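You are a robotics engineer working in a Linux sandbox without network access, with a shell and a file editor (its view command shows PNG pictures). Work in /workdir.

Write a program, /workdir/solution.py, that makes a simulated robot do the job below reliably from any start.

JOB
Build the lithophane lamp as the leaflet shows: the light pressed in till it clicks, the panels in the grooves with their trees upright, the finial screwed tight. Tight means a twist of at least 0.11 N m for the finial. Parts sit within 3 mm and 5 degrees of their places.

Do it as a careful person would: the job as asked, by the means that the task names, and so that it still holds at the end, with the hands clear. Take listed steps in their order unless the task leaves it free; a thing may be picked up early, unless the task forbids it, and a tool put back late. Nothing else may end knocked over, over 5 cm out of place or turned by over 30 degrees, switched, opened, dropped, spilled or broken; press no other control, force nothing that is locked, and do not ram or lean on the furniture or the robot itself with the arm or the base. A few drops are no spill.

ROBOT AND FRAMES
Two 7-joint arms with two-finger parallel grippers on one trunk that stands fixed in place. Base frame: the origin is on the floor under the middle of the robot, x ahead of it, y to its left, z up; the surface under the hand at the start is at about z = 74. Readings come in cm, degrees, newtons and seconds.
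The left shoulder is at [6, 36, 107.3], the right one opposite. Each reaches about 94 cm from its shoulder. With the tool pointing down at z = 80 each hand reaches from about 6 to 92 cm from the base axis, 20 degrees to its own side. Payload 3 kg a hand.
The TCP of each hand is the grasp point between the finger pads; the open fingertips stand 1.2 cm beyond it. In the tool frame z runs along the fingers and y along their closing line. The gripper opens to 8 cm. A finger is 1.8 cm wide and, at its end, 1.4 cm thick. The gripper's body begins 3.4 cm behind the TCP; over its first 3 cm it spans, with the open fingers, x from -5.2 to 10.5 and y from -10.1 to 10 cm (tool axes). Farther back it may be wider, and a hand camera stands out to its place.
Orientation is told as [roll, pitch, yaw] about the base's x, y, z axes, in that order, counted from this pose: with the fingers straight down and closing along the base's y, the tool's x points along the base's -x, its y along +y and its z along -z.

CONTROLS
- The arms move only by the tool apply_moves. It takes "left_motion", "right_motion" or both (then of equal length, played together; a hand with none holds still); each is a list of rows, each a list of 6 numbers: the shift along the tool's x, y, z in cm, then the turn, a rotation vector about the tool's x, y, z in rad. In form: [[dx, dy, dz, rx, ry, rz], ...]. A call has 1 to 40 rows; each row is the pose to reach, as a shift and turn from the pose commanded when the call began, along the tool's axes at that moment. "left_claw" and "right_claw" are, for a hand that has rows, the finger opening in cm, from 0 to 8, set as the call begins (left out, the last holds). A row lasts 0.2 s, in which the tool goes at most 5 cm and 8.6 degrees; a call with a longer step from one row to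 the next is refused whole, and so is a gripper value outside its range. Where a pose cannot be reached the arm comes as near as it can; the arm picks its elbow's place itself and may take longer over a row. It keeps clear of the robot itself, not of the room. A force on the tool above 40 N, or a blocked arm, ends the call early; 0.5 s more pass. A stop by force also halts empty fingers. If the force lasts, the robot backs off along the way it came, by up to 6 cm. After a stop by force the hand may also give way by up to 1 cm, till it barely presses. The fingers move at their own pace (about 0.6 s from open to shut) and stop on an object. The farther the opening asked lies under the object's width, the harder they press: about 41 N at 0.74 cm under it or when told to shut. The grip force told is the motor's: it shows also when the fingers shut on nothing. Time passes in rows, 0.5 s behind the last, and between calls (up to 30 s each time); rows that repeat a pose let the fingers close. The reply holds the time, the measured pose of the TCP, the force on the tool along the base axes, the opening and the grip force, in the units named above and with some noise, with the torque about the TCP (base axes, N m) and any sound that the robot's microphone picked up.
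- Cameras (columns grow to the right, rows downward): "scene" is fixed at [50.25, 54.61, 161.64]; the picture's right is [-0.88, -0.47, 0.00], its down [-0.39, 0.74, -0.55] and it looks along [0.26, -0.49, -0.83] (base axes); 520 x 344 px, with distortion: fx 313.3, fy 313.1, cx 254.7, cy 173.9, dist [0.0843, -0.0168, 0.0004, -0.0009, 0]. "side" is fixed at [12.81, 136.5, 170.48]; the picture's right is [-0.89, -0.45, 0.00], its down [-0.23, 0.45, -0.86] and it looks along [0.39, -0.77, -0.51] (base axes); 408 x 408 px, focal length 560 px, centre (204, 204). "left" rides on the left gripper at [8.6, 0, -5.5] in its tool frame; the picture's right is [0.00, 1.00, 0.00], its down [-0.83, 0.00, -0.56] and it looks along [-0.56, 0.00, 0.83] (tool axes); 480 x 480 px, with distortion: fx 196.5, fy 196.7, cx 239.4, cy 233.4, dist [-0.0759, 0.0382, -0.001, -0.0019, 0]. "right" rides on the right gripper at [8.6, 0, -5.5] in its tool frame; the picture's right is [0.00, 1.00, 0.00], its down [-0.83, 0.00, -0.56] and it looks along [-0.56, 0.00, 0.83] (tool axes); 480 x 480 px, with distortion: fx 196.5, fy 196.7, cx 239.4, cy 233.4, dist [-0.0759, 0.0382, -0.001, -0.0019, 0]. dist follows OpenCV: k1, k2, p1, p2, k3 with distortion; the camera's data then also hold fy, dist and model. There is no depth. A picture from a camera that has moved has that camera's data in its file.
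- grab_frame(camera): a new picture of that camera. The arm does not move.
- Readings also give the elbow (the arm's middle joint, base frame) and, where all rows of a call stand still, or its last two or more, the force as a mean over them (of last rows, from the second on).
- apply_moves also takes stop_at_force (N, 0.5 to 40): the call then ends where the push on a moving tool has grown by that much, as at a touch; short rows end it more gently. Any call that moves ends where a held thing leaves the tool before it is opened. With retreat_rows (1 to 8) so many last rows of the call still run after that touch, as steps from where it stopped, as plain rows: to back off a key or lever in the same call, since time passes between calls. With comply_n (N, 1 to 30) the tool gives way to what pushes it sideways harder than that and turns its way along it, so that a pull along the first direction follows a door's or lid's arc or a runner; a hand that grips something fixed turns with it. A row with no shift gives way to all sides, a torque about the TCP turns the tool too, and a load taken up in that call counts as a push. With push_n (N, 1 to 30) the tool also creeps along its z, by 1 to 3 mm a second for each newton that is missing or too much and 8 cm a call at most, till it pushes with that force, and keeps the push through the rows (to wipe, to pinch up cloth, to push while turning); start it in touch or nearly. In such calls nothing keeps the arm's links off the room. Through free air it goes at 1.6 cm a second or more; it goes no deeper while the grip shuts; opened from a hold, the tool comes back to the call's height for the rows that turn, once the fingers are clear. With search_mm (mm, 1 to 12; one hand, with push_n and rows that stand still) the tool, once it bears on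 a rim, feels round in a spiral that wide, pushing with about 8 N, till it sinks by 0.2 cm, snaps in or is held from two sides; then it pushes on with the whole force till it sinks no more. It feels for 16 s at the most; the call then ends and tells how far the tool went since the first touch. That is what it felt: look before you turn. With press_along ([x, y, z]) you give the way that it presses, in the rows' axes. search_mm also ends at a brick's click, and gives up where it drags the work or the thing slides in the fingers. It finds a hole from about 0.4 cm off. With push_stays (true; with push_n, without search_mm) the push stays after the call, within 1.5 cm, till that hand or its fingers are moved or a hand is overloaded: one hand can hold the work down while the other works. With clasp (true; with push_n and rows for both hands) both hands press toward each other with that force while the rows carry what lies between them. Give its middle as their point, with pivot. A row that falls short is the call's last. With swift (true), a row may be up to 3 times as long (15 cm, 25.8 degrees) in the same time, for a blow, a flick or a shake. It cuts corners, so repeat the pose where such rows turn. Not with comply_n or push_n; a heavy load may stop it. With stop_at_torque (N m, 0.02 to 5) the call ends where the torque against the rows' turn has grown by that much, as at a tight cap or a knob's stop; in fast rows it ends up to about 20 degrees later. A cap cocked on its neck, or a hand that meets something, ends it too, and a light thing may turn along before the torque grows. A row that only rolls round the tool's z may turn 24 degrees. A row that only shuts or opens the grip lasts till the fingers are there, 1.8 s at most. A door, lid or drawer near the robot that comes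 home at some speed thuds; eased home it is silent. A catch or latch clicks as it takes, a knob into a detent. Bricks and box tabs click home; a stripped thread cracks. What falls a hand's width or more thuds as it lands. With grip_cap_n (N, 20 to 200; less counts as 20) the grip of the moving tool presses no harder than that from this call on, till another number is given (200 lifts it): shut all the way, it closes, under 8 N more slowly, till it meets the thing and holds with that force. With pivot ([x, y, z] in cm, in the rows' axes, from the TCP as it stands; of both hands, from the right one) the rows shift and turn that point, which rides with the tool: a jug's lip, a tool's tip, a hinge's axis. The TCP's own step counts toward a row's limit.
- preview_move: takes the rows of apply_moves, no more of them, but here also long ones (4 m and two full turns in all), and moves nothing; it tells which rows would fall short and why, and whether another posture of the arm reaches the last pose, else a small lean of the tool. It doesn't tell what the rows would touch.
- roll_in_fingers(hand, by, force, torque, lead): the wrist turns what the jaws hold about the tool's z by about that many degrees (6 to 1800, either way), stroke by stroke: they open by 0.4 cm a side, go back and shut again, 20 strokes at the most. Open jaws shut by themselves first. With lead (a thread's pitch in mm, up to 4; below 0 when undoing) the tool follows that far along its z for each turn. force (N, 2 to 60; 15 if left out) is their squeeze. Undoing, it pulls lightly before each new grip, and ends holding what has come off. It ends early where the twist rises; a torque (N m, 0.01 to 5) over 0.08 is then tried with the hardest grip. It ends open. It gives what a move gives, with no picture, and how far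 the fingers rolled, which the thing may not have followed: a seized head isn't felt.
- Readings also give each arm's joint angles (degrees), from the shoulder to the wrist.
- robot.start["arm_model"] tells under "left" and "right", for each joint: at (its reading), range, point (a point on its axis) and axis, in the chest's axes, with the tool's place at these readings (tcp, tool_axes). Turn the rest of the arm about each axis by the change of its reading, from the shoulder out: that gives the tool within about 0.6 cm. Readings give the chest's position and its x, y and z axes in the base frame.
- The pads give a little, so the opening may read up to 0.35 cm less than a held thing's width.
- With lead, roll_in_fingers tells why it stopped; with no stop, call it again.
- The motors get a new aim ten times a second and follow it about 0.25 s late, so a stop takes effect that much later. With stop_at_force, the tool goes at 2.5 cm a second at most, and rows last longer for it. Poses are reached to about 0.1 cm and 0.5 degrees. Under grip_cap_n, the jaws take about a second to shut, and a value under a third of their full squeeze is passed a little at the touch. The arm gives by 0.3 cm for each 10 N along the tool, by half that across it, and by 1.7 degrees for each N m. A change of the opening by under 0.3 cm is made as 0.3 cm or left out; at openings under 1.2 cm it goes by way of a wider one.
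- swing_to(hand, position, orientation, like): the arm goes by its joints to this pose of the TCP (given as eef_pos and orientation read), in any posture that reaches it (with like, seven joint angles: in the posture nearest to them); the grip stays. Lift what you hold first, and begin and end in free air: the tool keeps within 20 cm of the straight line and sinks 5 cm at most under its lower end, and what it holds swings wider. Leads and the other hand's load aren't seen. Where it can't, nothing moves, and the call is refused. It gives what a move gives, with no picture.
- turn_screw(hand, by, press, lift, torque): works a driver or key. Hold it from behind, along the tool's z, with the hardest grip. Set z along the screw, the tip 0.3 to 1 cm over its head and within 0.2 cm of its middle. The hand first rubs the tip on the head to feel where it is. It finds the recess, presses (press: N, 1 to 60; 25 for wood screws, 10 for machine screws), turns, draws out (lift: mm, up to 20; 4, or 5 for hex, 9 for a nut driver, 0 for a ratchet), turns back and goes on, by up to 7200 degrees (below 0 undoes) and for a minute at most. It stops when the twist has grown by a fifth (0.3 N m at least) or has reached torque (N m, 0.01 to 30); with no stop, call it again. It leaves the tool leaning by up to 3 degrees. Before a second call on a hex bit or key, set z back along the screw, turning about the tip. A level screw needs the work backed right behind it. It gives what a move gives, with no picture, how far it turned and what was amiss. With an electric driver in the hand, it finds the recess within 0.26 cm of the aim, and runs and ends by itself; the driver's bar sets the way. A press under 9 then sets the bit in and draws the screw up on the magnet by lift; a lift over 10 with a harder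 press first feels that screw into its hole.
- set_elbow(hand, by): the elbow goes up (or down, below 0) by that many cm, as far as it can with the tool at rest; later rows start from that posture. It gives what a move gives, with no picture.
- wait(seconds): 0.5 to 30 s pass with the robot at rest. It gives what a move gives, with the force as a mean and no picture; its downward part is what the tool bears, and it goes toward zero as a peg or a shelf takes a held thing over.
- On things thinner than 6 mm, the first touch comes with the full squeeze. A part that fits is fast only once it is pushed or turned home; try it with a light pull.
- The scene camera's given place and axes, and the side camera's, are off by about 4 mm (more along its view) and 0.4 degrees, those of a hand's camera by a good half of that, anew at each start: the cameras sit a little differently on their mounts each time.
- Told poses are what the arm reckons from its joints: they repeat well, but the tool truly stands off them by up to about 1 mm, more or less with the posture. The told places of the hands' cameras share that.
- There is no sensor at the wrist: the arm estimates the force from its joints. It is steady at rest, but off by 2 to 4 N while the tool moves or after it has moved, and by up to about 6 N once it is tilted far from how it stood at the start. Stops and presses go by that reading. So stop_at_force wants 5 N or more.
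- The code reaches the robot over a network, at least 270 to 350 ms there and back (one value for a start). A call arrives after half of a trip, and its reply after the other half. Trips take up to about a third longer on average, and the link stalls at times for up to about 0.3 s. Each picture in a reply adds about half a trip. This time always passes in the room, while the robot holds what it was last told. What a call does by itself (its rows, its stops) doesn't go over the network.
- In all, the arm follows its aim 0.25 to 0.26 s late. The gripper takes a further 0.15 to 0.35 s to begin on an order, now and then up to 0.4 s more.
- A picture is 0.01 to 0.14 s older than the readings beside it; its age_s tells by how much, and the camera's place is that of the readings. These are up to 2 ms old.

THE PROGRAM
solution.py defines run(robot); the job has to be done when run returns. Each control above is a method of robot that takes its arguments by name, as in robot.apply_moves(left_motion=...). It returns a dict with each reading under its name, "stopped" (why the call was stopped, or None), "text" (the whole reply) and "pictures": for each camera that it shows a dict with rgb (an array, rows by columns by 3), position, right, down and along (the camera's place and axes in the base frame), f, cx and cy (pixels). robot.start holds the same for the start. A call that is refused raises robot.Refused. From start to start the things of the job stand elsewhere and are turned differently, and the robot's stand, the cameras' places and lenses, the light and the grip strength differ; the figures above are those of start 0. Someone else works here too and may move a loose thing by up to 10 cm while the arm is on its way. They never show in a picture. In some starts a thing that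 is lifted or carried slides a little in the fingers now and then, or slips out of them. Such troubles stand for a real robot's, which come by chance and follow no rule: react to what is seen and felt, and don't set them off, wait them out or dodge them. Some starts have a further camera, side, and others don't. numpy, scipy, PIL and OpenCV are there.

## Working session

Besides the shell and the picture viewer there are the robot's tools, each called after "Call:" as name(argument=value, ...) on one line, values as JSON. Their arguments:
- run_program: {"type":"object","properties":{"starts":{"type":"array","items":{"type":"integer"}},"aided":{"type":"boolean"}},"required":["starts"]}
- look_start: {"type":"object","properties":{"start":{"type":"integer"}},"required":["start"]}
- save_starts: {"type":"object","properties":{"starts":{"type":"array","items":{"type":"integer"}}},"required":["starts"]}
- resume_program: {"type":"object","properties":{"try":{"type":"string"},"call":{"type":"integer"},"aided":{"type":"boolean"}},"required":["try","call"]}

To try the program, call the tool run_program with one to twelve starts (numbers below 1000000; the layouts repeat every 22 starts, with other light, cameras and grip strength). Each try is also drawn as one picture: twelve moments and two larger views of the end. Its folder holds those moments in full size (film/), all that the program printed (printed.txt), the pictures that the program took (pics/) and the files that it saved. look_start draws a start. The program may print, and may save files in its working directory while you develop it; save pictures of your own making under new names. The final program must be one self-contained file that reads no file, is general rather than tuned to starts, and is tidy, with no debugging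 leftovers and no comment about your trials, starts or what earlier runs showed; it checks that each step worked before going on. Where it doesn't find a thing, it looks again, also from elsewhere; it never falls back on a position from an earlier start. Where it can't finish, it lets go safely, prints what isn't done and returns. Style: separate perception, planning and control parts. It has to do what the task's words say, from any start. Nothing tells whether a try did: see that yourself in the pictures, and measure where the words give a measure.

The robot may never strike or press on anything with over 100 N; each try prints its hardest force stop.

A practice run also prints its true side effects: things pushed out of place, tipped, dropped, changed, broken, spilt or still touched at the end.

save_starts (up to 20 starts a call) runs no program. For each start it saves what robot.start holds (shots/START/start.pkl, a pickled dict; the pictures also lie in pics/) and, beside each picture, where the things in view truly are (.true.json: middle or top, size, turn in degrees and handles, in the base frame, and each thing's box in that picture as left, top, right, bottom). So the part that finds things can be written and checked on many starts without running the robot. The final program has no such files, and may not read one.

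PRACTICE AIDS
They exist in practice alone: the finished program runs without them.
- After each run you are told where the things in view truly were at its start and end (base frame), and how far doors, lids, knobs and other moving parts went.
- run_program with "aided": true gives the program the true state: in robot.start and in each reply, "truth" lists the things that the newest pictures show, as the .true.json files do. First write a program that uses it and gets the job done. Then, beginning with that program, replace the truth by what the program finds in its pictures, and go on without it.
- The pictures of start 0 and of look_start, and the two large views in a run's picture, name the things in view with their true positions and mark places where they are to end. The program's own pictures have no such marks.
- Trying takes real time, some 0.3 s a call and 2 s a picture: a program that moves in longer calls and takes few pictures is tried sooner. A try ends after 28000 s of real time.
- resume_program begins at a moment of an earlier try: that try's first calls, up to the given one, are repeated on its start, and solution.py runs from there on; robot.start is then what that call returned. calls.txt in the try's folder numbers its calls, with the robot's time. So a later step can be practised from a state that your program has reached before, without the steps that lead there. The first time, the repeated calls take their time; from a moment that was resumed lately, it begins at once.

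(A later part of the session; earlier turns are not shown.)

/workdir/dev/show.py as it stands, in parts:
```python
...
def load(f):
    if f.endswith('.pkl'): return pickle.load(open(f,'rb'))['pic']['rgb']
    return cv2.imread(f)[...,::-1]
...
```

Call:
run_program(starts=[109,110,112,113,114,116])

```text
start 109: the program ran to its end; ended at 924 s after 327 calls; force stops 0; side effects: none; picture: runs/032_start109/film.png
truly, at the start (base frame, cm): lamp base middle [81.0, 9.5, 75.2], turned -89.0 degrees; grooved post middle [73.9, -17.2, 79.6], turned -96.0 degrees; picture panel middle [72.6, -6.5, 78.6], turned -96.0 degrees; grooved post middle [82.3, -18.0, 79.6], turned -96.0 degrees; picture panel middle [77.0, -6.9, 78.6], turned -96.0 degrees; grooved post middle [73.2, -25.1, 79.6], turned -96.0 degrees; picture panel middle [81.4, -7.3, 78.6], turned -96.0 degrees; grooved post middle [81.5, -25.9, 79.6], turned -96.0 degrees; picture panel middle [85.7, -7.8, 78.6], turned -96.0 degrees; lamp roof middle [76.8, 41.9, 76.9], turned -80.0 degrees; puck light middle [83.8, 27.9, 75.6], turned -80.0 degrees; finial middle [74.9, 26.3, 76.1], turned -80.0 degrees; lamp panel board middle [78.3, -15.6, 75.2], turned -96.0 degrees
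truly, at the end (base frame, cm): lamp base middle [56.1, 4.1, 75.2], turned -94.0 degrees; grooved post middle [52.4, 8.4, 80.2], turned -5.0 degrees; picture panel middle [56.4, 8.1, 80.4], turned -5.0 degrees; grooved post middle [51.8, 0.4, 80.2], turned -5.0 degrees; picture panel middle [60.1, 3.7, 80.4], turned -95.0 degrees; grooved post middle [60.4, 7.7, 80.2], turned -5.0 degrees; picture panel middle [52.1, 4.4, 80.4], turned -95.0 degrees; grooved post middle [59.8, -0.2, 80.2], turned -95.0 degrees; picture panel middle [55.7, 0.1, 80.4], turned -5.0 degrees; lamp roof middle [56.1, 4.1, 86.8], turned -95.0 degrees; puck light middle [56.1, 4.1, 76.2], turned -99.0 degrees; finial middle [56.1, 4.1, 89.9], turned -116.0 degrees; lamp roof board middle [77.8, 36.0, 74.3], turned -80.0 degrees; lamp panel board middle [78.3, -15.6, 75.2], turned -96.0 degrees; orange t-shirt middle [81.1, -47.2, 77.6], its own corners (two of the hem, then the upper outer ends) [[81.6, -55.1, 74.5], [80.7, -47.9, 74.5], [90.9, -42.2, 74.5], [73.4, -52.6, 74.5]], the middle of its top edge [83.4, -38.8, 74.9], 21% lying open; laundry bin middle [82.0, -47.5, 78.2], turned 0.0 degrees
The lamp is built.

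start 110: the program ran to its end; ended at 930 s after 327 calls; force stops 0; side effects: none; picture: runs/032_start110/film.png
truly, at the start (base frame, cm): lamp base middle [81.0, 8.7, 75.2], turned -65.0 degrees; grooved post middle [73.7, -18.4, 79.6], turned -99.0 degrees; picture panel middle [73.1, -7.6, 78.6], turned -99.0 degrees; grooved post middle [82.0, -19.7, 79.6], turned -99.0 degrees; picture panel middle [77.4, -8.3, 78.6], turned -99.0 degrees; grooved post middle [72.5, -26.2, 79.6], turned -99.0 degrees; picture panel middle [81.7, -9.0, 78.6], turned -99.0 degrees; grooved post middle [80.7, -27.6, 79.6], turned -99.0 degrees; picture panel middle [86.1, -9.7, 78.6], turned -99.0 degrees; lamp roof middle [78.1, 41.2, 76.9], turned -86.0 degrees; puck light middle [83.6, 26.5, 75.6], turned -86.0 degrees; finial middle [74.6, 25.9, 76.1], turned -86.0 degrees; lamp panel board middle [78.2, -17.1, 75.2], turned -99.0 degrees; lamp roof board middle [78.5, 35.2, 74.3], turned -86.0 degrees; orange t-shirt middle [81.1, -47.2, 77.6], its own corners (two of the hem, then the upper outer ends) [[81.6, -55.1, 74.5], [80.7, -47.9, 74.5], [90.9, -42.2, 74.5], [73.4, -52.6, 74.5]], the middle of its top edge [83.4, -38.8, 74.9], 21% lying open; laundry bin middle [82.0, -47.5, 78.2], turned 0.0 degrees
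truly, at the end (base frame, cm): lamp base middle [56.2, 4.1, 75.2], turned -113.0 degrees; grooved post middle [54.2, 9.4, 80.2], turned -24.0 degrees; picture panel middle [57.8, 7.8, 80.4], turned -24.0 degrees; grooved post middle [50.9, 2.0, 80.2], turned -25.0 degrees; picture panel middle [59.9, 2.5, 80.4], turned -114.0 degrees; grooved post middle [61.5, 6.2, 80.2], turned -24.0 degrees; picture panel middle [52.6, 5.7, 80.4], turned -114.0 degrees; grooved post middle [58.3, -1.2, 80.2], turned -115.0 degrees; picture panel middle [54.6, 0.4, 80.4], turned -24.0 degrees; lamp roof middle [56.2, 4.1, 86.8], turned -114.0 degrees; puck light middle [56.2, 4.1, 76.2], turned -154.0 degrees; finial middle [56.2, 4.1, 89.9], turned -141.0 degrees; lamp roof board middle [78.5, 35.2, 74.3], turned -86.0 degrees; lamp panel board middle [78.2, -17.1, 75.2], turned -99.0 degrees; orange t-shirt middle [81.1, -47.2, 77.6], its own corners (two of the hem, then the upper outer ends) [[81.6, -55.1, 74.5], [80.7, -47.9, 74.5], [90.9, -42.2, 74.5], [73.4, -52.6, 74.5]], the middle of its top edge [83.4, -38.8, 74.9], 21% lying open; laundry bin middle [82.0, -47.5, 78.2], turned 0.0 degrees
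The lamp is built.

start 112: the program ran to its end; ended at 936 s after 328 calls; force stops 0; side effects: none; picture: runs/032_start112/film.png
truly, at the start (base frame, cm): lamp base middle [79.5, 7.3, 75.2], turned -103.0 degrees; grooved post middle [73.7, -18.9, 79.6], turned -98.0 degrees; picture panel middle [72.8, -8.2, 78.6], turned -98.0 degrees; grooved post middle [82.0, -20.1, 79.6], turned -98.0 degrees; picture panel middle [77.1, -8.8, 78.6], turned -98.0 degrees; grooved post middle [72.6, -26.9, 79.6], turned -98.0 degrees; picture panel middle [81.5, -9.4, 78.6], turned -98.0 degrees; grooved post middle [81.0, -28.0, 79.6], turned -98.0 degrees; picture panel middle [85.9, -10.0, 78.6], turned -98.0 degrees; lamp roof middle [79.7, 41.4, 76.9], turned -80.0 degrees; puck light middle [86.7, 27.4, 75.6], turned -80.0 degrees; finial middle [77.8, 25.8, 76.1], turned -80.0 degrees; lamp roof board middle [80.7, 35.5, 74.3], turned -80.0 degrees; lamp panel board middle [78.2, -17.5, 75.2], turned -98.0 degrees
truly, at the end (base frame, cm): lamp base middle [56.0, 4.0, 75.2], turned -97.0 degrees; grooved post middle [52.5, 8.4, 80.2], turned -8.0 degrees; picture panel middle [56.5, 7.9, 80.4], turned -7.0 degrees; grooved post middle [51.5, 0.5, 80.2], turned -8.0 degrees; picture panel middle [60.0, 3.4, 80.4], turned -97.0 degrees; grooved post middle [60.5, 7.4, 80.2], turned -8.0 degrees; picture panel middle [52.0, 4.5, 80.4], turned -97.0 degrees; grooved post middle [59.5, -0.5, 80.2], turned -98.0 degrees; picture panel middle [55.5, 0.0, 80.4], turned -7.0 degrees; lamp roof middle [56.0, 4.0, 86.9], turned -97.0 degrees; puck light middle [56.0, 4.0, 76.2], turned -87.0 degrees; finial middle [56.0, 4.0, 89.9],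 turned -118.0 degrees; lamp roof board middle [80.7, 35.5, 74.3], turned -80.0 degrees; lamp panel board middle [78.2, -17.5, 75.2], turned -98.0 degrees; orange t-shirt middle [81.1, -47.2, 77.6], its own corners (two of the hem, then the upper outer ends) [[81.6, -55.1, 74.5], [80.7, -47.9, 74.5], [90.9, -42.2, 74.5], [73.4, -52.6, 74.5]], the middle of its top edge [83.4, -38.8, 74.9], 21% lying open; laundry bin middle [82.0, -47.5, 78.2], turned 0.0 degrees
The lamp is built.

start 113: the program ran to its end; ended at 1035 s after 360 calls; force stops 0; side effects: none; picture: runs/032_start113/film.png
truly, at the start (base frame, cm): lamp base middle [79.1, 9.1, 75.2], turned -92.0 degrees; grooved post middle [76.0, -17.3, 79.6], turned -86.0 degrees; picture panel middle [72.9, -7.0, 78.6], turned -86.0 degrees; grooved post middle [84.4, -16.7, 79.6], turned -86.0 degrees; picture panel middle [77.2, -6.7, 78.6], turned -86.0 degrees; grooved post middle [76.6, -25.3, 79.6], turned -86.0 degrees; picture panel middle [81.6, -6.4, 78.6], turned -86.0 degrees; grooved post middle [84.9, -24.7, 79.6], turned -86.0 degrees; picture panel middle [86.0, -6.1, 78.6], turned -86.0 degrees; lamp roof middle [81.7, 41.4, 76.9], turned -100.0 degrees; puck light middle [83.6, 25.8, 75.6], turned -100.0 degrees; finial middle [74.7, 27.3, 76.1], turned -100.0 degrees; lamp roof board middle [80.7, 35.4, 74.3], turned -100.0 degrees; lamp panel board middle [80.0, -15.0, 75.2], turned -86.0 degrees
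truly, at the end (base frame, cm): lamp base middle [56.1, 4.0, 75.2], turned -91.0 degrees; grooved post middle [60.1, 8.0, 80.2], turned -1.0 degrees; picture panel middle [56.1, 8.0, 80.4], turned -1.0 degrees; grooved post middle [60.0, -0.1, 80.2], turned -92.0 degrees; picture panel middle [60.1, 3.9, 80.4], turned -91.0 degrees; grooved post middle [52.1, 8.1, 80.2], turned -2.0 degrees; picture panel middle [52.1, 4.1, 80.4], turned -91.0 degrees; grooved post middle [52.0, 0.1, 80.2], turned -2.0 degrees; picture panel middle [56.0, 0.0, 80.4], turned -1.0 degrees; lamp roof middle [56.1, 4.0, 86.8], turned -92.0 degrees; puck light middle [56.1, 4.0, 76.2], turned -118.0 degrees; finial middle [56.1, 4.0, 89.9], turned -128.0 degrees; lamp roof board middle [80.7, 35.4, 74.3], turned -100.0 degrees; orange t-shirt middle [81.1, -47.2, 77.6], its own corners (two of the hem, then the upper outer ends) [[81.5, -55.1, 74.5], [80.7, -47.9, 74.5], [90.9, -42.3, 74.5], [73.4, -52.7, 74.5]], the middle of its top edge [83.3, -38.8, 74.9], 21% lying open; lamp panel board middle [80.1, -15.0, 75.2], turned -86.0 degrees; laundry bin middle [82.0, -47.5, 78.2], turned 0.0 degrees
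put the posts in: the part slipped out of the fingers
The lamp is built.

start 114: the program ran to its end; ended at 923 s after 328 calls; force stops 0; side effects: none; picture: runs/032_start114/film.png
truly, at the start (base frame, cm): lamp base middle [79.3, 10.6, 75.2], turned -70.0 degrees; grooved post middle [75.9, -17.0, 79.6], turned -90.0 degrees; picture panel middle [73.6, -6.5, 78.6], turned -90.0 degrees; grooved post middle [84.3, -17.1, 79.6], turned -90.0 degrees; picture panel middle [78.0, -6.6, 78.6], turned -90.0 degrees; grooved post middle [75.8, -25.0, 79.6], turned -90.0 degrees; picture panel middle [82.4, -6.6, 78.6], turned -90.0 degrees; grooved post middle [84.2, -25.1, 79.6], turned -90.0 degrees; picture panel middle [86.8, -6.6, 78.6], turned -90.0 degrees; lamp roof middle [81.8, 44.3, 76.9], turned -96.0 degrees; puck light middle [84.6, 28.9, 75.6], turned -96.0 degrees; finial middle [75.7, 29.9, 76.1], turned -96.0 degrees; lamp roof board middle [81.1, 38.4, 74.3], turned -96.0 degrees
truly, at the end (base frame, cm): lamp base middle [56.1, 3.8, 75.2], turned -102.0 degrees; grooved post middle [53.0, 8.6, 80.2], turned -13.0 degrees; picture panel middle [57.0, 7.7, 80.4], turned -13.0 degrees; grooved post middle [51.4, 0.8, 80.2], turned -13.0 degrees; picture panel middle [60.0, 3.0, 80.4], turned -102.0 degrees; grooved post middle [60.9, 6.9, 80.2], turned -13.0 degrees; picture panel middle [52.2, 4.7, 80.4], turned -102.0 degrees; grooved post middle [59.2, -0.9, 80.2], turned -103.0 degrees; picture panel middle [55.3, -0.1, 80.4], turned -13.0 degrees; lamp roof middle [56.1, 3.8, 86.8], turned -103.0 degrees; puck light middle [56.1, 3.8, 76.2], turned -139.0 degrees; finial middle [56.1, 3.8, 89.9], turned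 -138.0 degrees; lamp roof board middle [81.1, 38.4, 74.3], turned -96.0 degrees; orange t-shirt middle [81.1, -47.2, 77.6], its own corners (two of the hem, then the upper outer ends) [[81.6, -55.1, 74.5], [80.7, -47.9, 74.5], [90.9, -42.2, 74.5], [73.4, -52.6, 74.5]], the middle of its top edge [83.4, -38.8, 74.9], 21% lying open; lamp panel board middle [80.1, -15.1, 75.2], turned -90.0 degrees; laundry bin middle [82.0, -47.5, 78.2], turned 0.0 degrees
The lamp is built.

start 116: the program ran to its end; ended at 926 s after 330 calls; force stops 0; side effects: none; picture: runs/032_start116/film.png
truly, at the start (base frame, cm): lamp base middle [80.5, 12.6, 75.2], turned -64.0 degrees; grooved post middle [75.7, -19.5, 79.6], turned -90.0 degrees; picture panel middle [73.3, -9.0, 78.6], turned -90.0 degrees; grooved post middle [84.1, -19.5, 79.6], turned -90.0 degrees; picture panel middle [77.7, -9.0, 78.6], turned -90.0 degrees; grooved post middle [75.6, -27.5, 79.6], turned -90.0 degrees; picture panel middle [82.1, -9.0, 78.6], turned -90.0 degrees; grooved post middle [84.0, -27.5, 79.6], turned -90.0 degrees; picture panel middle [86.5, -9.0, 78.6], turned -90.0 degrees; lamp roof middle [81.4, 43.6, 76.9], turned -88.0 degrees; puck light middle [86.3, 28.7, 75.6], turned -88.0 degrees; finial middle [77.3, 28.4, 76.1], turned -88.0 degrees; lamp panel board middle [79.9, -17.5, 75.2], turned -90.0 degrees; lamp roof board middle [81.5, 37.6, 74.3], turned -88.0 degrees
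truly, at the end (base frame, cm): lamp base middle [56.3, 3.8, 75.2], turned -93.0 degrees; grooved post middle [52.5, 8.1, 80.2], turned -4.0 degrees; picture panel middle [56.5, 7.8, 80.4], turned -4.0 degrees; grooved post middle [52.1, 0.1, 80.2], turned -4.0 degrees; picture panel middle [60.3, 3.6, 80.4], turned -94.0 degrees; grooved post middle [60.5, 7.6, 80.2], turned -4.0 degrees; picture panel middle [52.3, 4.1, 80.4], turned -94.0 degrees; grooved post middle [60.0, -0.4, 80.2], turned -94.0 degrees; picture panel middle [56.0, -0.2, 80.4], turned -4.0 degrees; lamp roof middle [56.3, 3.8, 86.8], turned -94.0 degrees; puck light middle [56.3, 3.8, 76.2], turned -136.0 degrees; finial middle [56.3, 3.8, 89.9], turned -122.0 degrees; lamp roof board middle [81.5, 37.6, 74.3], turned -88.0 degrees; orange t-shirt middle [81.1, -47.2, 77.6], its own corners (two of the hem, then the upper outer ends) [[81.6, -55.1, 74.5], [80.7, -47.9, 74.5], [90.9, -42.2, 74.5], [73.4, -52.6, 74.5]], the middle of its top edge [83.4, -38.8, 74.9], 21% lying open; lamp panel board middle [79.9, -17.5, 75.2], turned -90.0 degrees; laundry bin middle [82.0, -47.5, 78.2], turned 0.0 degrees
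The lamp is built.
```

View /workdir/runs/032_start110/film.png

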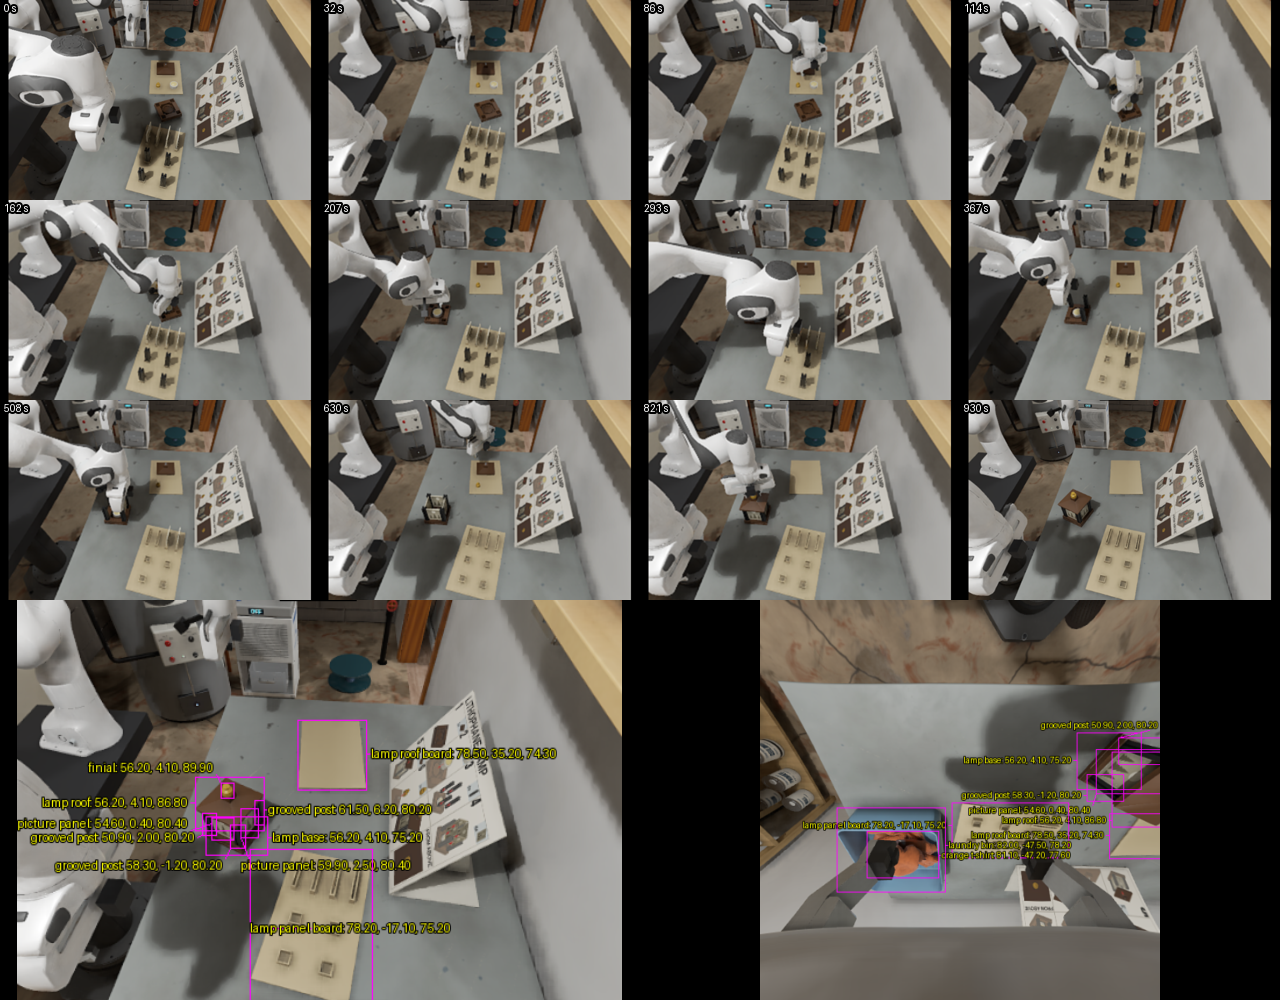

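```bash
cd /workdir; ls runs/032_start110 runs/032_start110/film; ls runs/032_start110/pics | tail -8; tail -32 runs/032_start110/calls.txt | cut -c1-260
```

```text
runs/032_start110:
calls.txt
film
film.png
pics
printed.txt
solution.py

runs/032_start110/film:
00_0s.png
01_32s.png
02_86s.png
03_114s.png
04_162s.png
05_207s.png
06_293s.png
07_367s.png
08_508s.png
09_630s.png
10_821s.png
11_930s.png
363_left.json
363_left.png
370_left.json
370_left.png
373_left.json
373_left.png
375_left.json
375_left.png
296 730.4 s roll_in_fingers
297 730.7 s grab_frame
298 738.3 s apply_moves
299 740.2 s apply_moves
300 772.0 s roll_in_fingers
301 772.4 s grab_frame
302 780.2 s apply_moves
303 782.0 s apply_moves
304 813.5 s roll_in_fingers
305 813.9 s grab_frame
306 821.3 s apply_moves
307 823.1 s apply_moves
308 854.7 s roll_in_fingers
309 855.0 s grab_frame
310 862.2 s apply_moves
311 864.0 s apply_moves
312 891.5 s roll_in_fingers
313 891.9 s grab_frame
314 896.4 s apply_moves
315 898.9 s apply_moves
316 902.1 s apply_moves
317 903.9 s wait
318 906.1 s apply_moves
319 908.0 s wait
320 908.3 s grab_frame
321 911.8 s apply_moves
322 914.9 s apply_moves
323 915.2 s grab_frame
324 920.0 s apply_moves
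325 920.4 s grab_frame
326 928.6 s apply_moves
327 929.6 s apply_moves
```

```bash
cd /workdir && cat > dev/trees.py <<'E'
import sys,glob,json,cv2,numpy as np
ims=[]
for d in sys.argv[1:]:
    fs=sorted(glob.glob(d+'/pics/*_right.png'))[-2:]+sorted(glob.glob(d+'/pics/*_left.png'))[-1:]
    for f in fs:
        j=json.load(open(f[:-4]+'.json')); p=np.array([56,4,82])-j['position']
        u=j['cx']+j['f']*(p@j['right'])/(p@j['along']); v=j['cy']+j['f']*(p@j['down'])/(p@j['along'])
        u,v=[int(np.clip(a,90,390)) for a in (u,v)]
        im=cv2.imread(f)[v-90:v+90,u-90:u+90][::-1,::-1]
        im=cv2.resize((255*(im/255)**.7).astype(np.uint8),(260,260),interpolation=cv2.INTER_CUBIC)
        cv2.putText(im,d.split('start')[1],(3,14),0,.5,(0,255,255)); ims.append(im)
while len(ims)%6: ims.append(0*ims[0])
cv2.imwrite('view/a.png',np.vstack([np.hstack(ims[i:i+6]) for i in range(0,len(ims),6)]))
E
python dev/trees.py runs/032_*
```

```text
(no output)
```

View /workdir/view/a.png

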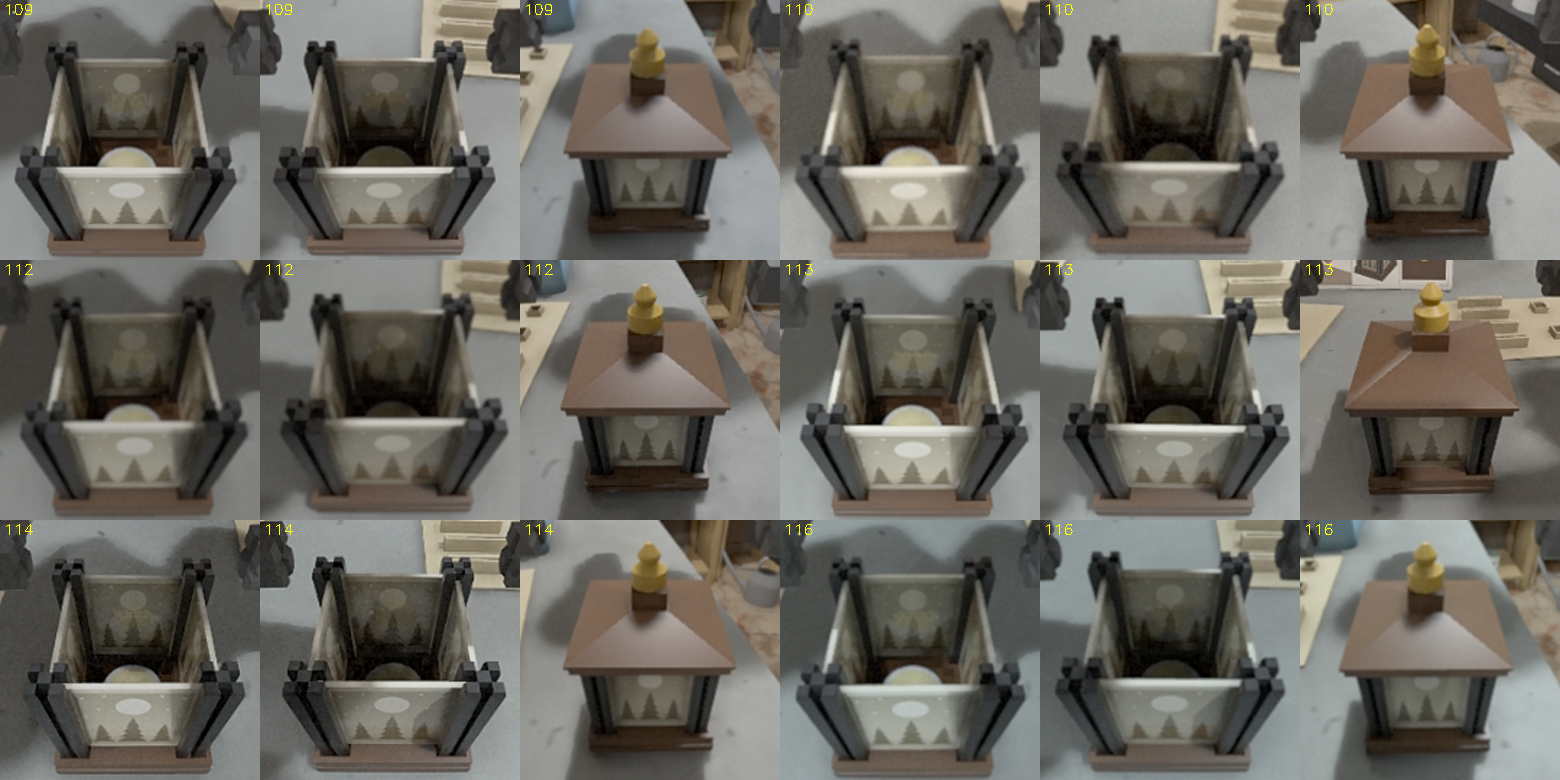

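Call:
run_program(starts=[227,228,229,231,232,233,234,221])

```text
start 227: the program ran to its end; ended at 925 s after 328 calls; force stops 0; side effects: none; picture: runs/033_start227/film.png
truly, at the start (base frame, cm): lamp base middle [78.6, 8.9, 75.2], turned -87.0 degrees; grooved post middle [73.9, -16.8, 79.6], turned -96.0 degrees; picture panel middle [72.6, -6.1, 78.6], turned -96.0 degrees; grooved post middle [82.2, -17.8, 79.6], turned -96.0 degrees; picture panel middle [77.0, -6.6, 78.6], turned -96.0 degrees; grooved post middle [73.0, -24.8, 79.6], turned -96.0 degrees; picture panel middle [81.4, -7.1, 78.6], turned -96.0 degrees; grooved post middle [81.3, -25.7, 79.6], turned -96.0 degrees; picture panel middle [85.8, -7.6, 78.6], turned -96.0 degrees; lamp roof middle [80.7, 42.2, 76.9], turned -83.0 degrees; puck light middle [87.1, 27.9, 75.6], turned -83.0 degrees; finial middle [78.2, 26.8, 76.1], turned -83.0 degrees
truly, at the end (base frame, cm): lamp base middle [56.1, 3.8, 75.2], turned -100.0 degrees; grooved post middle [52.9, 8.5, 80.2], turned -10.0 degrees; picture panel middle [56.8, 7.8, 80.4], turned -10.0 degrees; grooved post middle [51.5, 0.5, 80.2], turned -11.0 degrees; picture panel middle [60.1, 3.1, 80.4], turned -100.0 degrees; grooved post middle [60.8, 7.1, 80.2], turned -10.0 degrees; picture panel middle [52.2, 4.5, 80.4], turned -100.0 degrees; grooved post middle [59.4, -0.8, 80.2], turned -101.0 degrees; picture panel middle [55.4, -0.1, 80.4], turned -10.0 degrees; lamp roof middle [56.1, 3.8, 86.9], turned -101.0 degrees; puck light middle [56.1, 3.8, 76.2], turned -123.0 degrees; finial middle [56.1, 3.8, 89.9], turned -135.0 degrees; lamp roof board middle [81.5, 36.3, 74.3], turned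 -83.0 degrees; orange t-shirt middle [81.1, -47.2, 77.6], its own corners (two of the hem, then the upper outer ends) [[81.6, -55.1, 74.5], [80.7, -47.9, 74.5], [90.9, -42.2, 74.5], [73.4, -52.6, 74.5]], the middle of its top edge [83.4, -38.8, 74.9], 21% lying open; lamp panel board middle [78.3, -15.3, 75.2], turned -96.0 degrees; laundry bin middle [82.0, -47.5, 78.2], turned 0.0 degrees
The lamp is built.

start 228: the program ran to its end; ended at 927 s after 330 calls; force stops 0; side effects: none; picture: runs/033_start228/film.png
truly, at the start (base frame, cm): lamp base middle [79.2, 11.4, 75.2], turned -75.0 degrees; grooved post middle [76.1, -20.1, 79.6], turned -89.0 degrees; picture panel middle [73.5, -9.7, 78.6], turned -89.0 degrees; grooved post middle [84.5, -20.0, 79.6], turned -89.0 degrees; picture panel middle [77.9, -9.6, 78.6], turned -89.0 degrees; grooved post middle [76.3, -28.1, 79.6], turned -89.0 degrees; picture panel middle [82.3, -9.5, 78.6], turned -89.0 degrees; grooved post middle [84.7, -28.0, 79.6], turned -89.0 degrees; picture panel middle [86.7, -9.4, 78.6], turned -89.0 degrees; lamp roof middle [82.3, 41.9, 76.9], turned -94.0 degrees; puck light middle [85.8, 26.6, 75.6], turned -94.0 degrees; finial middle [76.8, 27.2, 76.1], turned -94.0 degrees
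truly, at the end (base frame, cm): lamp base middle [56.0, 4.0, 75.2], turned -91.0 degrees; grooved post middle [60.1, 7.9, 80.2], turned -2.0 degrees; picture panel middle [56.1, 8.0, 80.4], turned -2.0 degrees; grooved post middle [59.9, -0.1, 80.2], turned -92.0 degrees; picture panel middle [60.0, 3.9, 80.4], turned -92.0 degrees; grooved post middle [52.1, 8.1, 80.2], turned -2.0 degrees; picture panel middle [52.0, 4.1, 80.4], turned -92.0 degrees; grooved post middle [51.9, 0.1, 80.2], turned -2.0 degrees; picture panel middle [55.8, 0.0, 80.4], turned -2.0 degrees; lamp roof middle [56.0, 4.0, 86.8], turned -92.0 degrees; puck light middle [56.0, 4.0, 76.2], turned -125.0 degrees; finial middle [56.0, 4.0, 89.9], turned -122.0 degrees; lamp roof board middle [81.9, 35.9, 74.3], turned -94.0 degrees; orange t-shirt middle [81.1, -47.2, 77.6], its own corners (two of the hem, then the upper outer ends) [[81.6, -55.1, 74.5], [80.7, -47.9, 74.5], [90.9, -42.2, 74.5], [73.4, -52.6, 74.5]], the middle of its top edge [83.4, -38.8, 74.9], 21% lying open; lamp panel board middle [80.3, -18.1, 75.2], turned -89.0 degrees; laundry bin middle [82.0, -47.5, 78.2], turned 0.0 degrees
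The lamp is built.

start 229: the program ran to its end; ended at 933 s after 327 calls; force stops 0; side effects: none; picture: runs/033_start229/film.png
truly, at the start (base frame, cm): lamp base middle [81.7, 10.5, 75.2], turned -59.0 degrees; grooved post middle [76.0, -17.9, 79.6], turned -93.0 degrees; picture panel middle [74.1, -7.3, 78.6], turned -93.0 degrees; grooved post middle [84.4, -18.3, 79.6], turned -93.0 degrees; picture panel middle [78.5, -7.5, 78.6], turned -93.0 degrees; grooved post middle [75.7, -25.9, 79.6], turned -93.0 degrees; picture panel middle [82.9, -7.7, 78.6], turned -93.0 degrees; grooved post middle [84.1, -26.2, 79.6], turned -93.0 degrees; picture panel middle [87.3, -7.9, 78.6], turned -93.0 degrees; lamp roof middle [79.9, 42.5, 76.9], turned -92.0 degrees; puck light middle [84.0, 27.4, 75.6], turned -92.0 degrees; finial middle [75.0, 27.6, 76.1], turned -92.0 degrees; lamp panel board middle [80.3, -16.1, 75.2], turned -93.0 degrees; lamp roof board middle [79.8, 36.5, 74.3], turned -92.0 degrees; orange t-shirt middle [81.1, -47.2, 77.6], its own corners (two of the hem, then the upper outer ends) [[81.5, -55.1, 74.5], [80.7, -47.9, 74.5], [90.9, -42.3, 74.5], [73.4, -52.7, 74.5]], the middle of its top edge [83.3, -38.8, 74.9], 21% lying open; laundry bin middle [82.0, -47.5, 78.2], turned 0.0 degrees
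truly, at the end (base frame, cm): lamp base middle [56.0, 4.0, 75.2], turned -91.0 degrees; grooved post middle [52.0, 8.1, 80.2], turned -1.0 degrees; picture panel middle [56.1, 8.0, 80.4], turned -1.0 degrees; grooved post middle [59.9, 0.0, 80.2], turned -91.0 degrees; picture panel middle [60.0, 4.0, 80.4], turned -91.0 degrees; grooved post middle [60.0, 8.0, 80.2], turned -1.0 degrees; picture panel middle [52.0, 4.1, 80.4], turned -91.0 degrees; grooved post middle [51.9, 0.1, 80.2], turned -1.0 degrees; picture panel middle [55.9, 0.1, 80.4], turned -1.0 degrees; lamp roof middle [56.0, 4.1, 86.8], turned -92.0 degrees; puck light middle [56.0, 4.0, 76.2], turned -138.0 degrees; finial middle [56.0, 4.1, 89.9], turned -122.0 degrees; lamp roof board middle [79.8, 36.5, 74.3], turned -92.0 degrees; orange t-shirt middle [81.1, -47.2, 77.6], its own corners (two of the hem, then the upper outer ends) [[81.5, -55.1, 74.5], [80.7, -47.9, 74.5], [90.9, -42.3, 74.5], [73.4, -52.7, 74.5]], the middle of its top edge [83.3, -38.8, 74.9], 21% lying open; lamp panel board middle [80.4, -16.1, 75.2], turned -93.0 degrees; laundry bin middle [82.0, -47.5, 78.2], turned 0.0 degrees
The lamp is built.

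start 231: the program ran to its end; ended at 916 s after 327 calls; force stops 0; side effects: none; picture: runs/033_start231/film.png
truly, at the start (base frame, cm): lamp base middle [80.9, 10.7, 75.2], turned -111.0 degrees; grooved post middle [75.5, -17.0, 79.6], turned -87.0 degrees; picture panel middle [72.6, -6.6, 78.6], turned -87.0 degrees; grooved post middle [83.9, -16.6, 79.6], turned -87.0 degrees; picture panel middle [77.0, -6.4, 78.6], turned -87.0 degrees; grooved post middle [75.9, -25.0, 79.6], turned -87.0 degrees; picture panel middle [81.4, -6.2, 78.6], turned -87.0 degrees; grooved post middle [84.3, -24.5, 79.6], turned -87.0 degrees; picture panel middle [85.7, -5.9, 78.6], turned -87.0 degrees; lamp roof middle [79.5, 43.0, 76.9], turned -90.0 degrees; puck light middle [84.0, 28.0, 75.6], turned -90.0 degrees; finial middle [75.0, 28.0, 76.1], turned -90.0 degrees; lamp roof board middle [79.5, 37.0, 74.3], turned -90.0 degrees; lamp panel board middle [79.6, -14.8, 75.2], turned -87.0 degrees
truly, at the end (base frame, cm): lamp base middle [56.2, 4.1, 75.2], turned -114.0 degrees; grooved post middle [61.5, 6.1, 80.2], turned -25.0 degrees; picture panel middle [57.9, 7.7, 80.4], turned -25.0 degrees; grooved post middle [58.2, -1.2, 80.2], turned -116.0 degrees; picture panel middle [59.8, 2.4, 80.4], turned -115.0 degrees; grooved post middle [54.2, 9.4, 80.2], turned -25.0 degrees; picture panel middle [52.6, 5.8, 80.4], turned -115.0 degrees; grooved post middle [50.9, 2.1, 80.2], turned -25.0 degrees; picture panel middle [54.5, 0.5, 80.4], turned -25.0 degrees; lamp roof middle [56.2, 4.1, 86.9], turned -115.0 degrees; puck light middle [56.2, 4.1, 76.2], turned -99.0 degrees; finial middle [56.2, 4.1, 89.9], turned -145.0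 degrees; lamp roof board middle [79.5, 37.0, 74.3], turned -90.0 degrees; orange t-shirt middle [81.1, -47.2, 77.6], its own corners (two of the hem, then the upper outer ends) [[81.5, -55.1, 74.5], [80.7, -47.9, 74.5], [90.9, -42.3, 74.5], [73.4, -52.7, 74.5]], the middle of its top edge [83.3, -38.8, 74.9], 21% lying open; lamp panel board middle [79.6, -14.8, 75.2], turned -87.0 degrees; laundry bin middle [82.0, -47.5, 78.2], turned 0.0 degrees
The lamp is built.

start 232: the program ran to its end; ended at 918 s after 326 calls; force stops 0; side effects: none; picture: runs/033_start232/film.png
truly, at the start (base frame, cm): lamp base middle [79.2, 11.3, 75.2], turned -90.0 degrees; grooved post middle [75.4, -18.2, 79.6], turned -95.0 degrees; picture panel middle [73.9, -7.5, 78.6], turned -95.0 degrees; grooved post middle [83.7, -18.9, 79.6], turned -95.0 degrees; picture panel middle [78.2, -7.9, 78.6], turned -95.0 degrees; grooved post middle [74.7, -26.1, 79.6], turned -95.0 degrees; picture panel middle [82.6, -8.2, 78.6], turned -95.0 degrees; grooved post middle [83.1, -26.8, 79.6], turned -95.0 degrees; picture panel middle [87.0, -8.6, 78.6], turned -95.0 degrees; lamp roof middle [78.1, 43.1, 76.9], turned -82.0 degrees; puck light middle [84.6, 28.8, 75.6], turned -82.0 degrees; finial middle [75.7, 27.6, 76.1], turned -82.0 degrees; lamp roof board middle [78.9, 37.1, 74.3], turned -82.0 degrees
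truly, at the end (base frame, cm): lamp base middle [56.1, 4.2, 75.2], turned -97.0 degrees; grooved post middle [52.6, 8.6, 80.2], turned -8.0 degrees; picture panel middle [56.6, 8.1, 80.4], turned -7.0 degrees; grooved post middle [51.6, 0.7, 80.2], turned -8.0 degrees; picture panel middle [60.0, 3.7, 80.4], turned -97.0 degrees; grooved post middle [60.5, 7.7, 80.2], turned -8.0 degrees; picture panel middle [52.1, 4.7, 80.4], turned -97.0 degrees; grooved post middle [59.6, -0.3, 80.2], turned -98.0 degrees; picture panel middle [55.6, 0.2, 80.4], turned -7.0 degrees; lamp roof middle [56.1, 4.2, 86.8], turned -98.0 degrees; puck light middle [56.1, 4.2, 76.2], turned -103.0 degrees; finial middle [56.1, 4.2, 89.9], turned -121.0 degrees; lamp roof board middle [78.9, 37.1, 74.3], turned -82.0 degrees; orange t-shirt middle [81.1, -47.2, 77.6], its own corners (two of the hem, then the upper outer ends) [[81.5, -55.1, 74.5], [80.7, -47.9, 74.5], [90.9, -42.3, 74.5], [73.4, -52.7, 74.5]], the middle of its top edge [83.3, -38.8, 74.9], 21% lying open; lamp panel board middle [79.7, -16.5, 75.2], turned -95.0 degrees; laundry bin middle [82.0, -47.5, 78.2], turned 0.0 degrees
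The lamp is built.

start 233: the program ran to its end; ended at 956 s after 340 calls; force stops 0; side effects: none; picture: runs/033_start233/film.png
truly, at the start (base frame, cm): lamp base middle [78.1, 12.0, 75.2], turned -99.0 degrees; grooved post middle [76.1, -18.6, 79.6], turned -95.0 degrees; picture panel middle [74.5, -7.9, 78.6], turned -95.0 degrees; grooved post middle [84.5, -19.2, 79.6], turned -95.0 degrees; picture panel middle [78.9, -8.2, 78.6], turned -95.0 degrees; grooved post middle [75.4, -26.5, 79.6], turned -95.0 degrees; picture panel middle [83.3, -8.6, 78.6], turned -95.0 degrees; grooved post middle [83.8, -27.2, 79.6], turned -95.0 degrees; picture panel middle [87.7, -8.9, 78.6], turned -95.0 degrees; lamp roof middle [80.4, 41.6, 76.9], turned -94.0 degrees; puck light middle [83.9, 26.3, 75.6], turned -94.0 degrees; finial middle [74.9, 26.9, 76.1], turned -94.0 degrees; lamp panel board middle [80.4, -16.9, 75.2], turned -95.0 degrees; lamp roof board middle [80.0, 35.6, 74.3], turned -94.0 degrees; orange t-shirt middle [81.1, -47.2, 77.6], its own corners (two of the hem, then the upper outer ends) [[81.5, -55.1, 74.5], [80.7, -47.9, 74.5], [90.9, -42.3, 74.5], [73.4, -52.7, 74.5]], the middle of its top edge [83.3, -38.8, 74.9], 21% lying open; laundry bin middle [82.0, -47.5, 78.2], turned 0.0 degrees
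truly, at the end (base frame, cm): lamp base middle [55.9, 4.0, 75.2], turned -104.0 degrees; grooved post middle [53.1, 8.9, 80.2], turned -15.0 degrees; picture panel middle [57.0, 7.9, 80.4], turned -15.0 degrees; grooved post middle [51.1, 1.1, 80.2], turned -15.0 degrees; picture panel middle [59.8, 3.0, 80.4], turned -105.0 degrees; grooved post middle [60.8, 6.9, 80.2], turned -15.0 degrees; picture panel middle [52.1, 5.1, 80.4], turned -105.0 degrees; grooved post middle [58.8, -0.8, 80.2], turned -105.0 degrees; picture panel middle [54.9, 0.2, 80.4], turned -15.0 degrees; lamp roof middle [55.9, 4.0, 86.8], turned -105.0 degrees; puck light middle [55.9, 4.0, 76.2], turned -109.0 degrees; finial middle [55.9, 4.0, 89.9], turned -139.0 degrees; lamp roof board middle [80.0, 35.6, 74.3], turned -94.0 degrees; orange t-shirt middle [81.1, -47.2, 77.6], its own corners (two of the hem, then the upper outer ends) [[81.5, -55.1, 74.5], [80.7, -47.9, 74.5], [90.9, -42.3, 74.5], [73.4, -52.7, 74.5]], the middle of its top edge [83.3, -38.8, 74.9], 21% lying open; lamp panel board middle [80.4, -16.9, 75.2], turned -94.0 degrees; laundry bin middle [82.0, -47.5, 78.2], turned 0.0 degrees
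put the roof on: the roof is not where it was
The lamp is built.

start 234: the program ran to its end; ended at 964 s after 341 calls; force stops 0; side effects: none; picture: runs/033_start234/film.png
truly, at the start (base frame, cm): lamp base middle [79.5, 13.0, 75.2], turned -89.0 degrees; grooved post middle [73.6, -18.7, 79.6], turned -100.0 degrees; picture panel middle [73.1, -7.9, 78.6], turned -100.0 degrees; grooved post middle [81.8, -20.1, 79.6], turned -100.0 degrees; picture panel middle [77.4, -8.7, 78.6], turned -100.0 degrees; grooved post middle [72.1, -26.5, 79.6], turned -100.0 degrees; picture panel middle [81.7, -9.5, 78.6], turned -100.0 degrees; grooved post middle [80.4, -28.0, 79.6], turned -100.0 degrees; picture panel middle [86.0, -10.2, 78.6], turned -100.0 degrees; lamp roof middle [83.0, 43.4, 76.9], turned -90.0 degrees; puck light middle [87.5, 28.4, 75.6], turned -90.0 degrees; finial middle [78.5, 28.4, 76.1], turned -90.0 degrees; lamp roof board middle [83.0, 37.4, 74.3], turned -90.0 degrees; lamp panel board middle [78.0, -17.4, 75.2], turned -100.0 degrees
truly, at the end (base frame, cm): lamp base middle [56.2, 4.3, 75.2], turned -127.0 degrees; grooved post middle [55.5, 9.9, 80.2], turned -38.0 degrees; picture panel middle [58.7, 7.5, 80.4], turned -37.0 degrees; grooved post middle [50.6, 3.5, 80.2], turned -38.0 degrees; grooved post middle [61.8, 5.1, 80.2], turned -38.0 degrees; grooved post middle [57.0, -1.3, 80.2], turned -128.0 degrees; picture panel middle [53.8, 1.1, 80.4], turned -37.0 degrees; lamp roof middle [56.2, 4.3, 86.8], turned -128.0 degrees; puck light middle [56.2, 4.3, 76.2], turned -143.0 degrees; finial middle [56.2, 4.3, 89.9], turned -157.0 degrees; lamp panel board middle [78.1, -17.4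, 75.2], turned -100.0 degrees; orange t-shirt middle [81.1, -47.2, 77.6], its own corners (two of the hem, then the upper outer ends) [[81.6, -55.1, 74.5], [80.7, -47.9, 74.5], [90.9, -42.2, 74.5], [73.4, -52.6, 74.5]], the middle of its top edge [83.4, -38.8, 74.9], 21% lying open; lamp roof board middle [83.0, 37.4, 74.3], turned -90.0 degrees; laundry bin middle [82.0, -47.5, 78.2], turned 0.0 degrees
The lamp is built.

start 221: the program ran to its end; ended at 500 s after 186 calls; force stops 0; side effects: none; picture: runs/033_start221/film.png
truly, at the start (base frame, cm): lamp base middle [79.8, 11.4, 75.2], turned -72.0 degrees; grooved post middle [75.0, -16.4, 79.6], turned -94.0 degrees; picture panel middle [73.3, -5.8, 78.6], turned -94.0 degrees; grooved post middle [83.4, -16.9, 79.6], turned -94.0 degrees; picture panel middle [77.7, -6.1, 78.6], turned -94.0 degrees; grooved post middle [74.5, -24.4, 79.6], turned -94.0 degrees; picture panel middle [82.1, -6.3, 78.6], turned -94.0 degrees; grooved post middle [82.9, -24.9, 79.6], turned -94.0 degrees; picture panel middle [86.5, -6.6, 78.6], turned -94.0 degrees; lamp roof middle [78.4, 42.9, 76.9], turned -84.0 degrees; puck light middle [84.4, 28.4, 75.6], turned -84.0 degrees; finial middle [75.5, 27.5, 76.1], turned -84.0 degrees; lamp panel board middle [79.4, -14.7, 75.2], turned -94.0 degrees; orange t-shirt middle [81.1, -47.2, 77.6], its own corners (two of the hem, then the upper outer ends) [[81.6, -55.1, 74.5], [80.7, -47.9, 74.5], [90.9, -42.2, 74.5], [73.4, -52.6, 74.5]], the middle of its top edge [83.4, -38.8, 74.9], 21% lying open; laundry bin middle [82.0, -47.5, 78.2], turned 0.0 degrees; lamp roof board middle [79.0, 36.9, 74.3], turned -84.0 degrees
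truly, at the end (base frame, cm): lamp base middle [79.8, 11.3, 75.2], turned -72.0 degrees; grooved post middle [75.0, -16.4, 79.6], turned -94.0 degrees; picture panel middle [73.3, -5.8, 78.6], turned -94.0 degrees; grooved post middle [83.4, -16.9, 79.6], turned -94.0 degrees; picture panel middle [77.7, -6.1, 78.6], turned -94.0 degrees; grooved post middle [74.5, -24.4, 79.6], turned -94.0 degrees; picture panel middle [82.1, -6.3, 78.6], turned -94.0 degrees; grooved post middle [82.9, -24.9, 79.6], turned -94.0 degrees; picture panel middle [86.5, -6.6, 78.6], turned -94.0 degrees; lamp roof middle [78.4, 42.9, 76.9], turned -84.0 degrees; puck light middle [55.4, 3.7, 75.0], turned -113.0 degrees; finial middle [75.5, 27.5, 76.1], turned -84.0 degrees; lamp roof board middle [79.0, 36.9, 74.3], turned -84.0 degrees; orange t-shirt middle [81.1, -47.2, 77.6], its own corners (two of the hem, then the upper outer ends) [[81.6, -55.1, 74.5], [80.7, -47.9, 74.5], [90.9, -42.2, 74.5], [73.4, -52.6, 74.5]], the middle of its top edge [83.4, -38.8, 74.9], 21% lying open; lamp panel board middle [79.4, -14.7, 75.2], turned -94.0 degrees; laundry bin middle [82.0, -47.5, 78.2], turned 0.0 degrees
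bring the base within reach: the lamp is not where it was
press the light till it clicks: the lamp is not where it was
press the light till it clicks: the lamp is not where it was
press the light till it clicks: the lamp is not where it was
press the light till it clicks: the lamp is not where it was
press the light till it clicks: the lamp is not where it was
press the light till it clicks: the lamp is not where it was
press the light till it clicks: the lamp is not where it was
Not done: press the light till it clicks; measure the base with the other hand; put the posts in; put the panels in; put the roof on; start the finial on its stud; screw the finial tight
```

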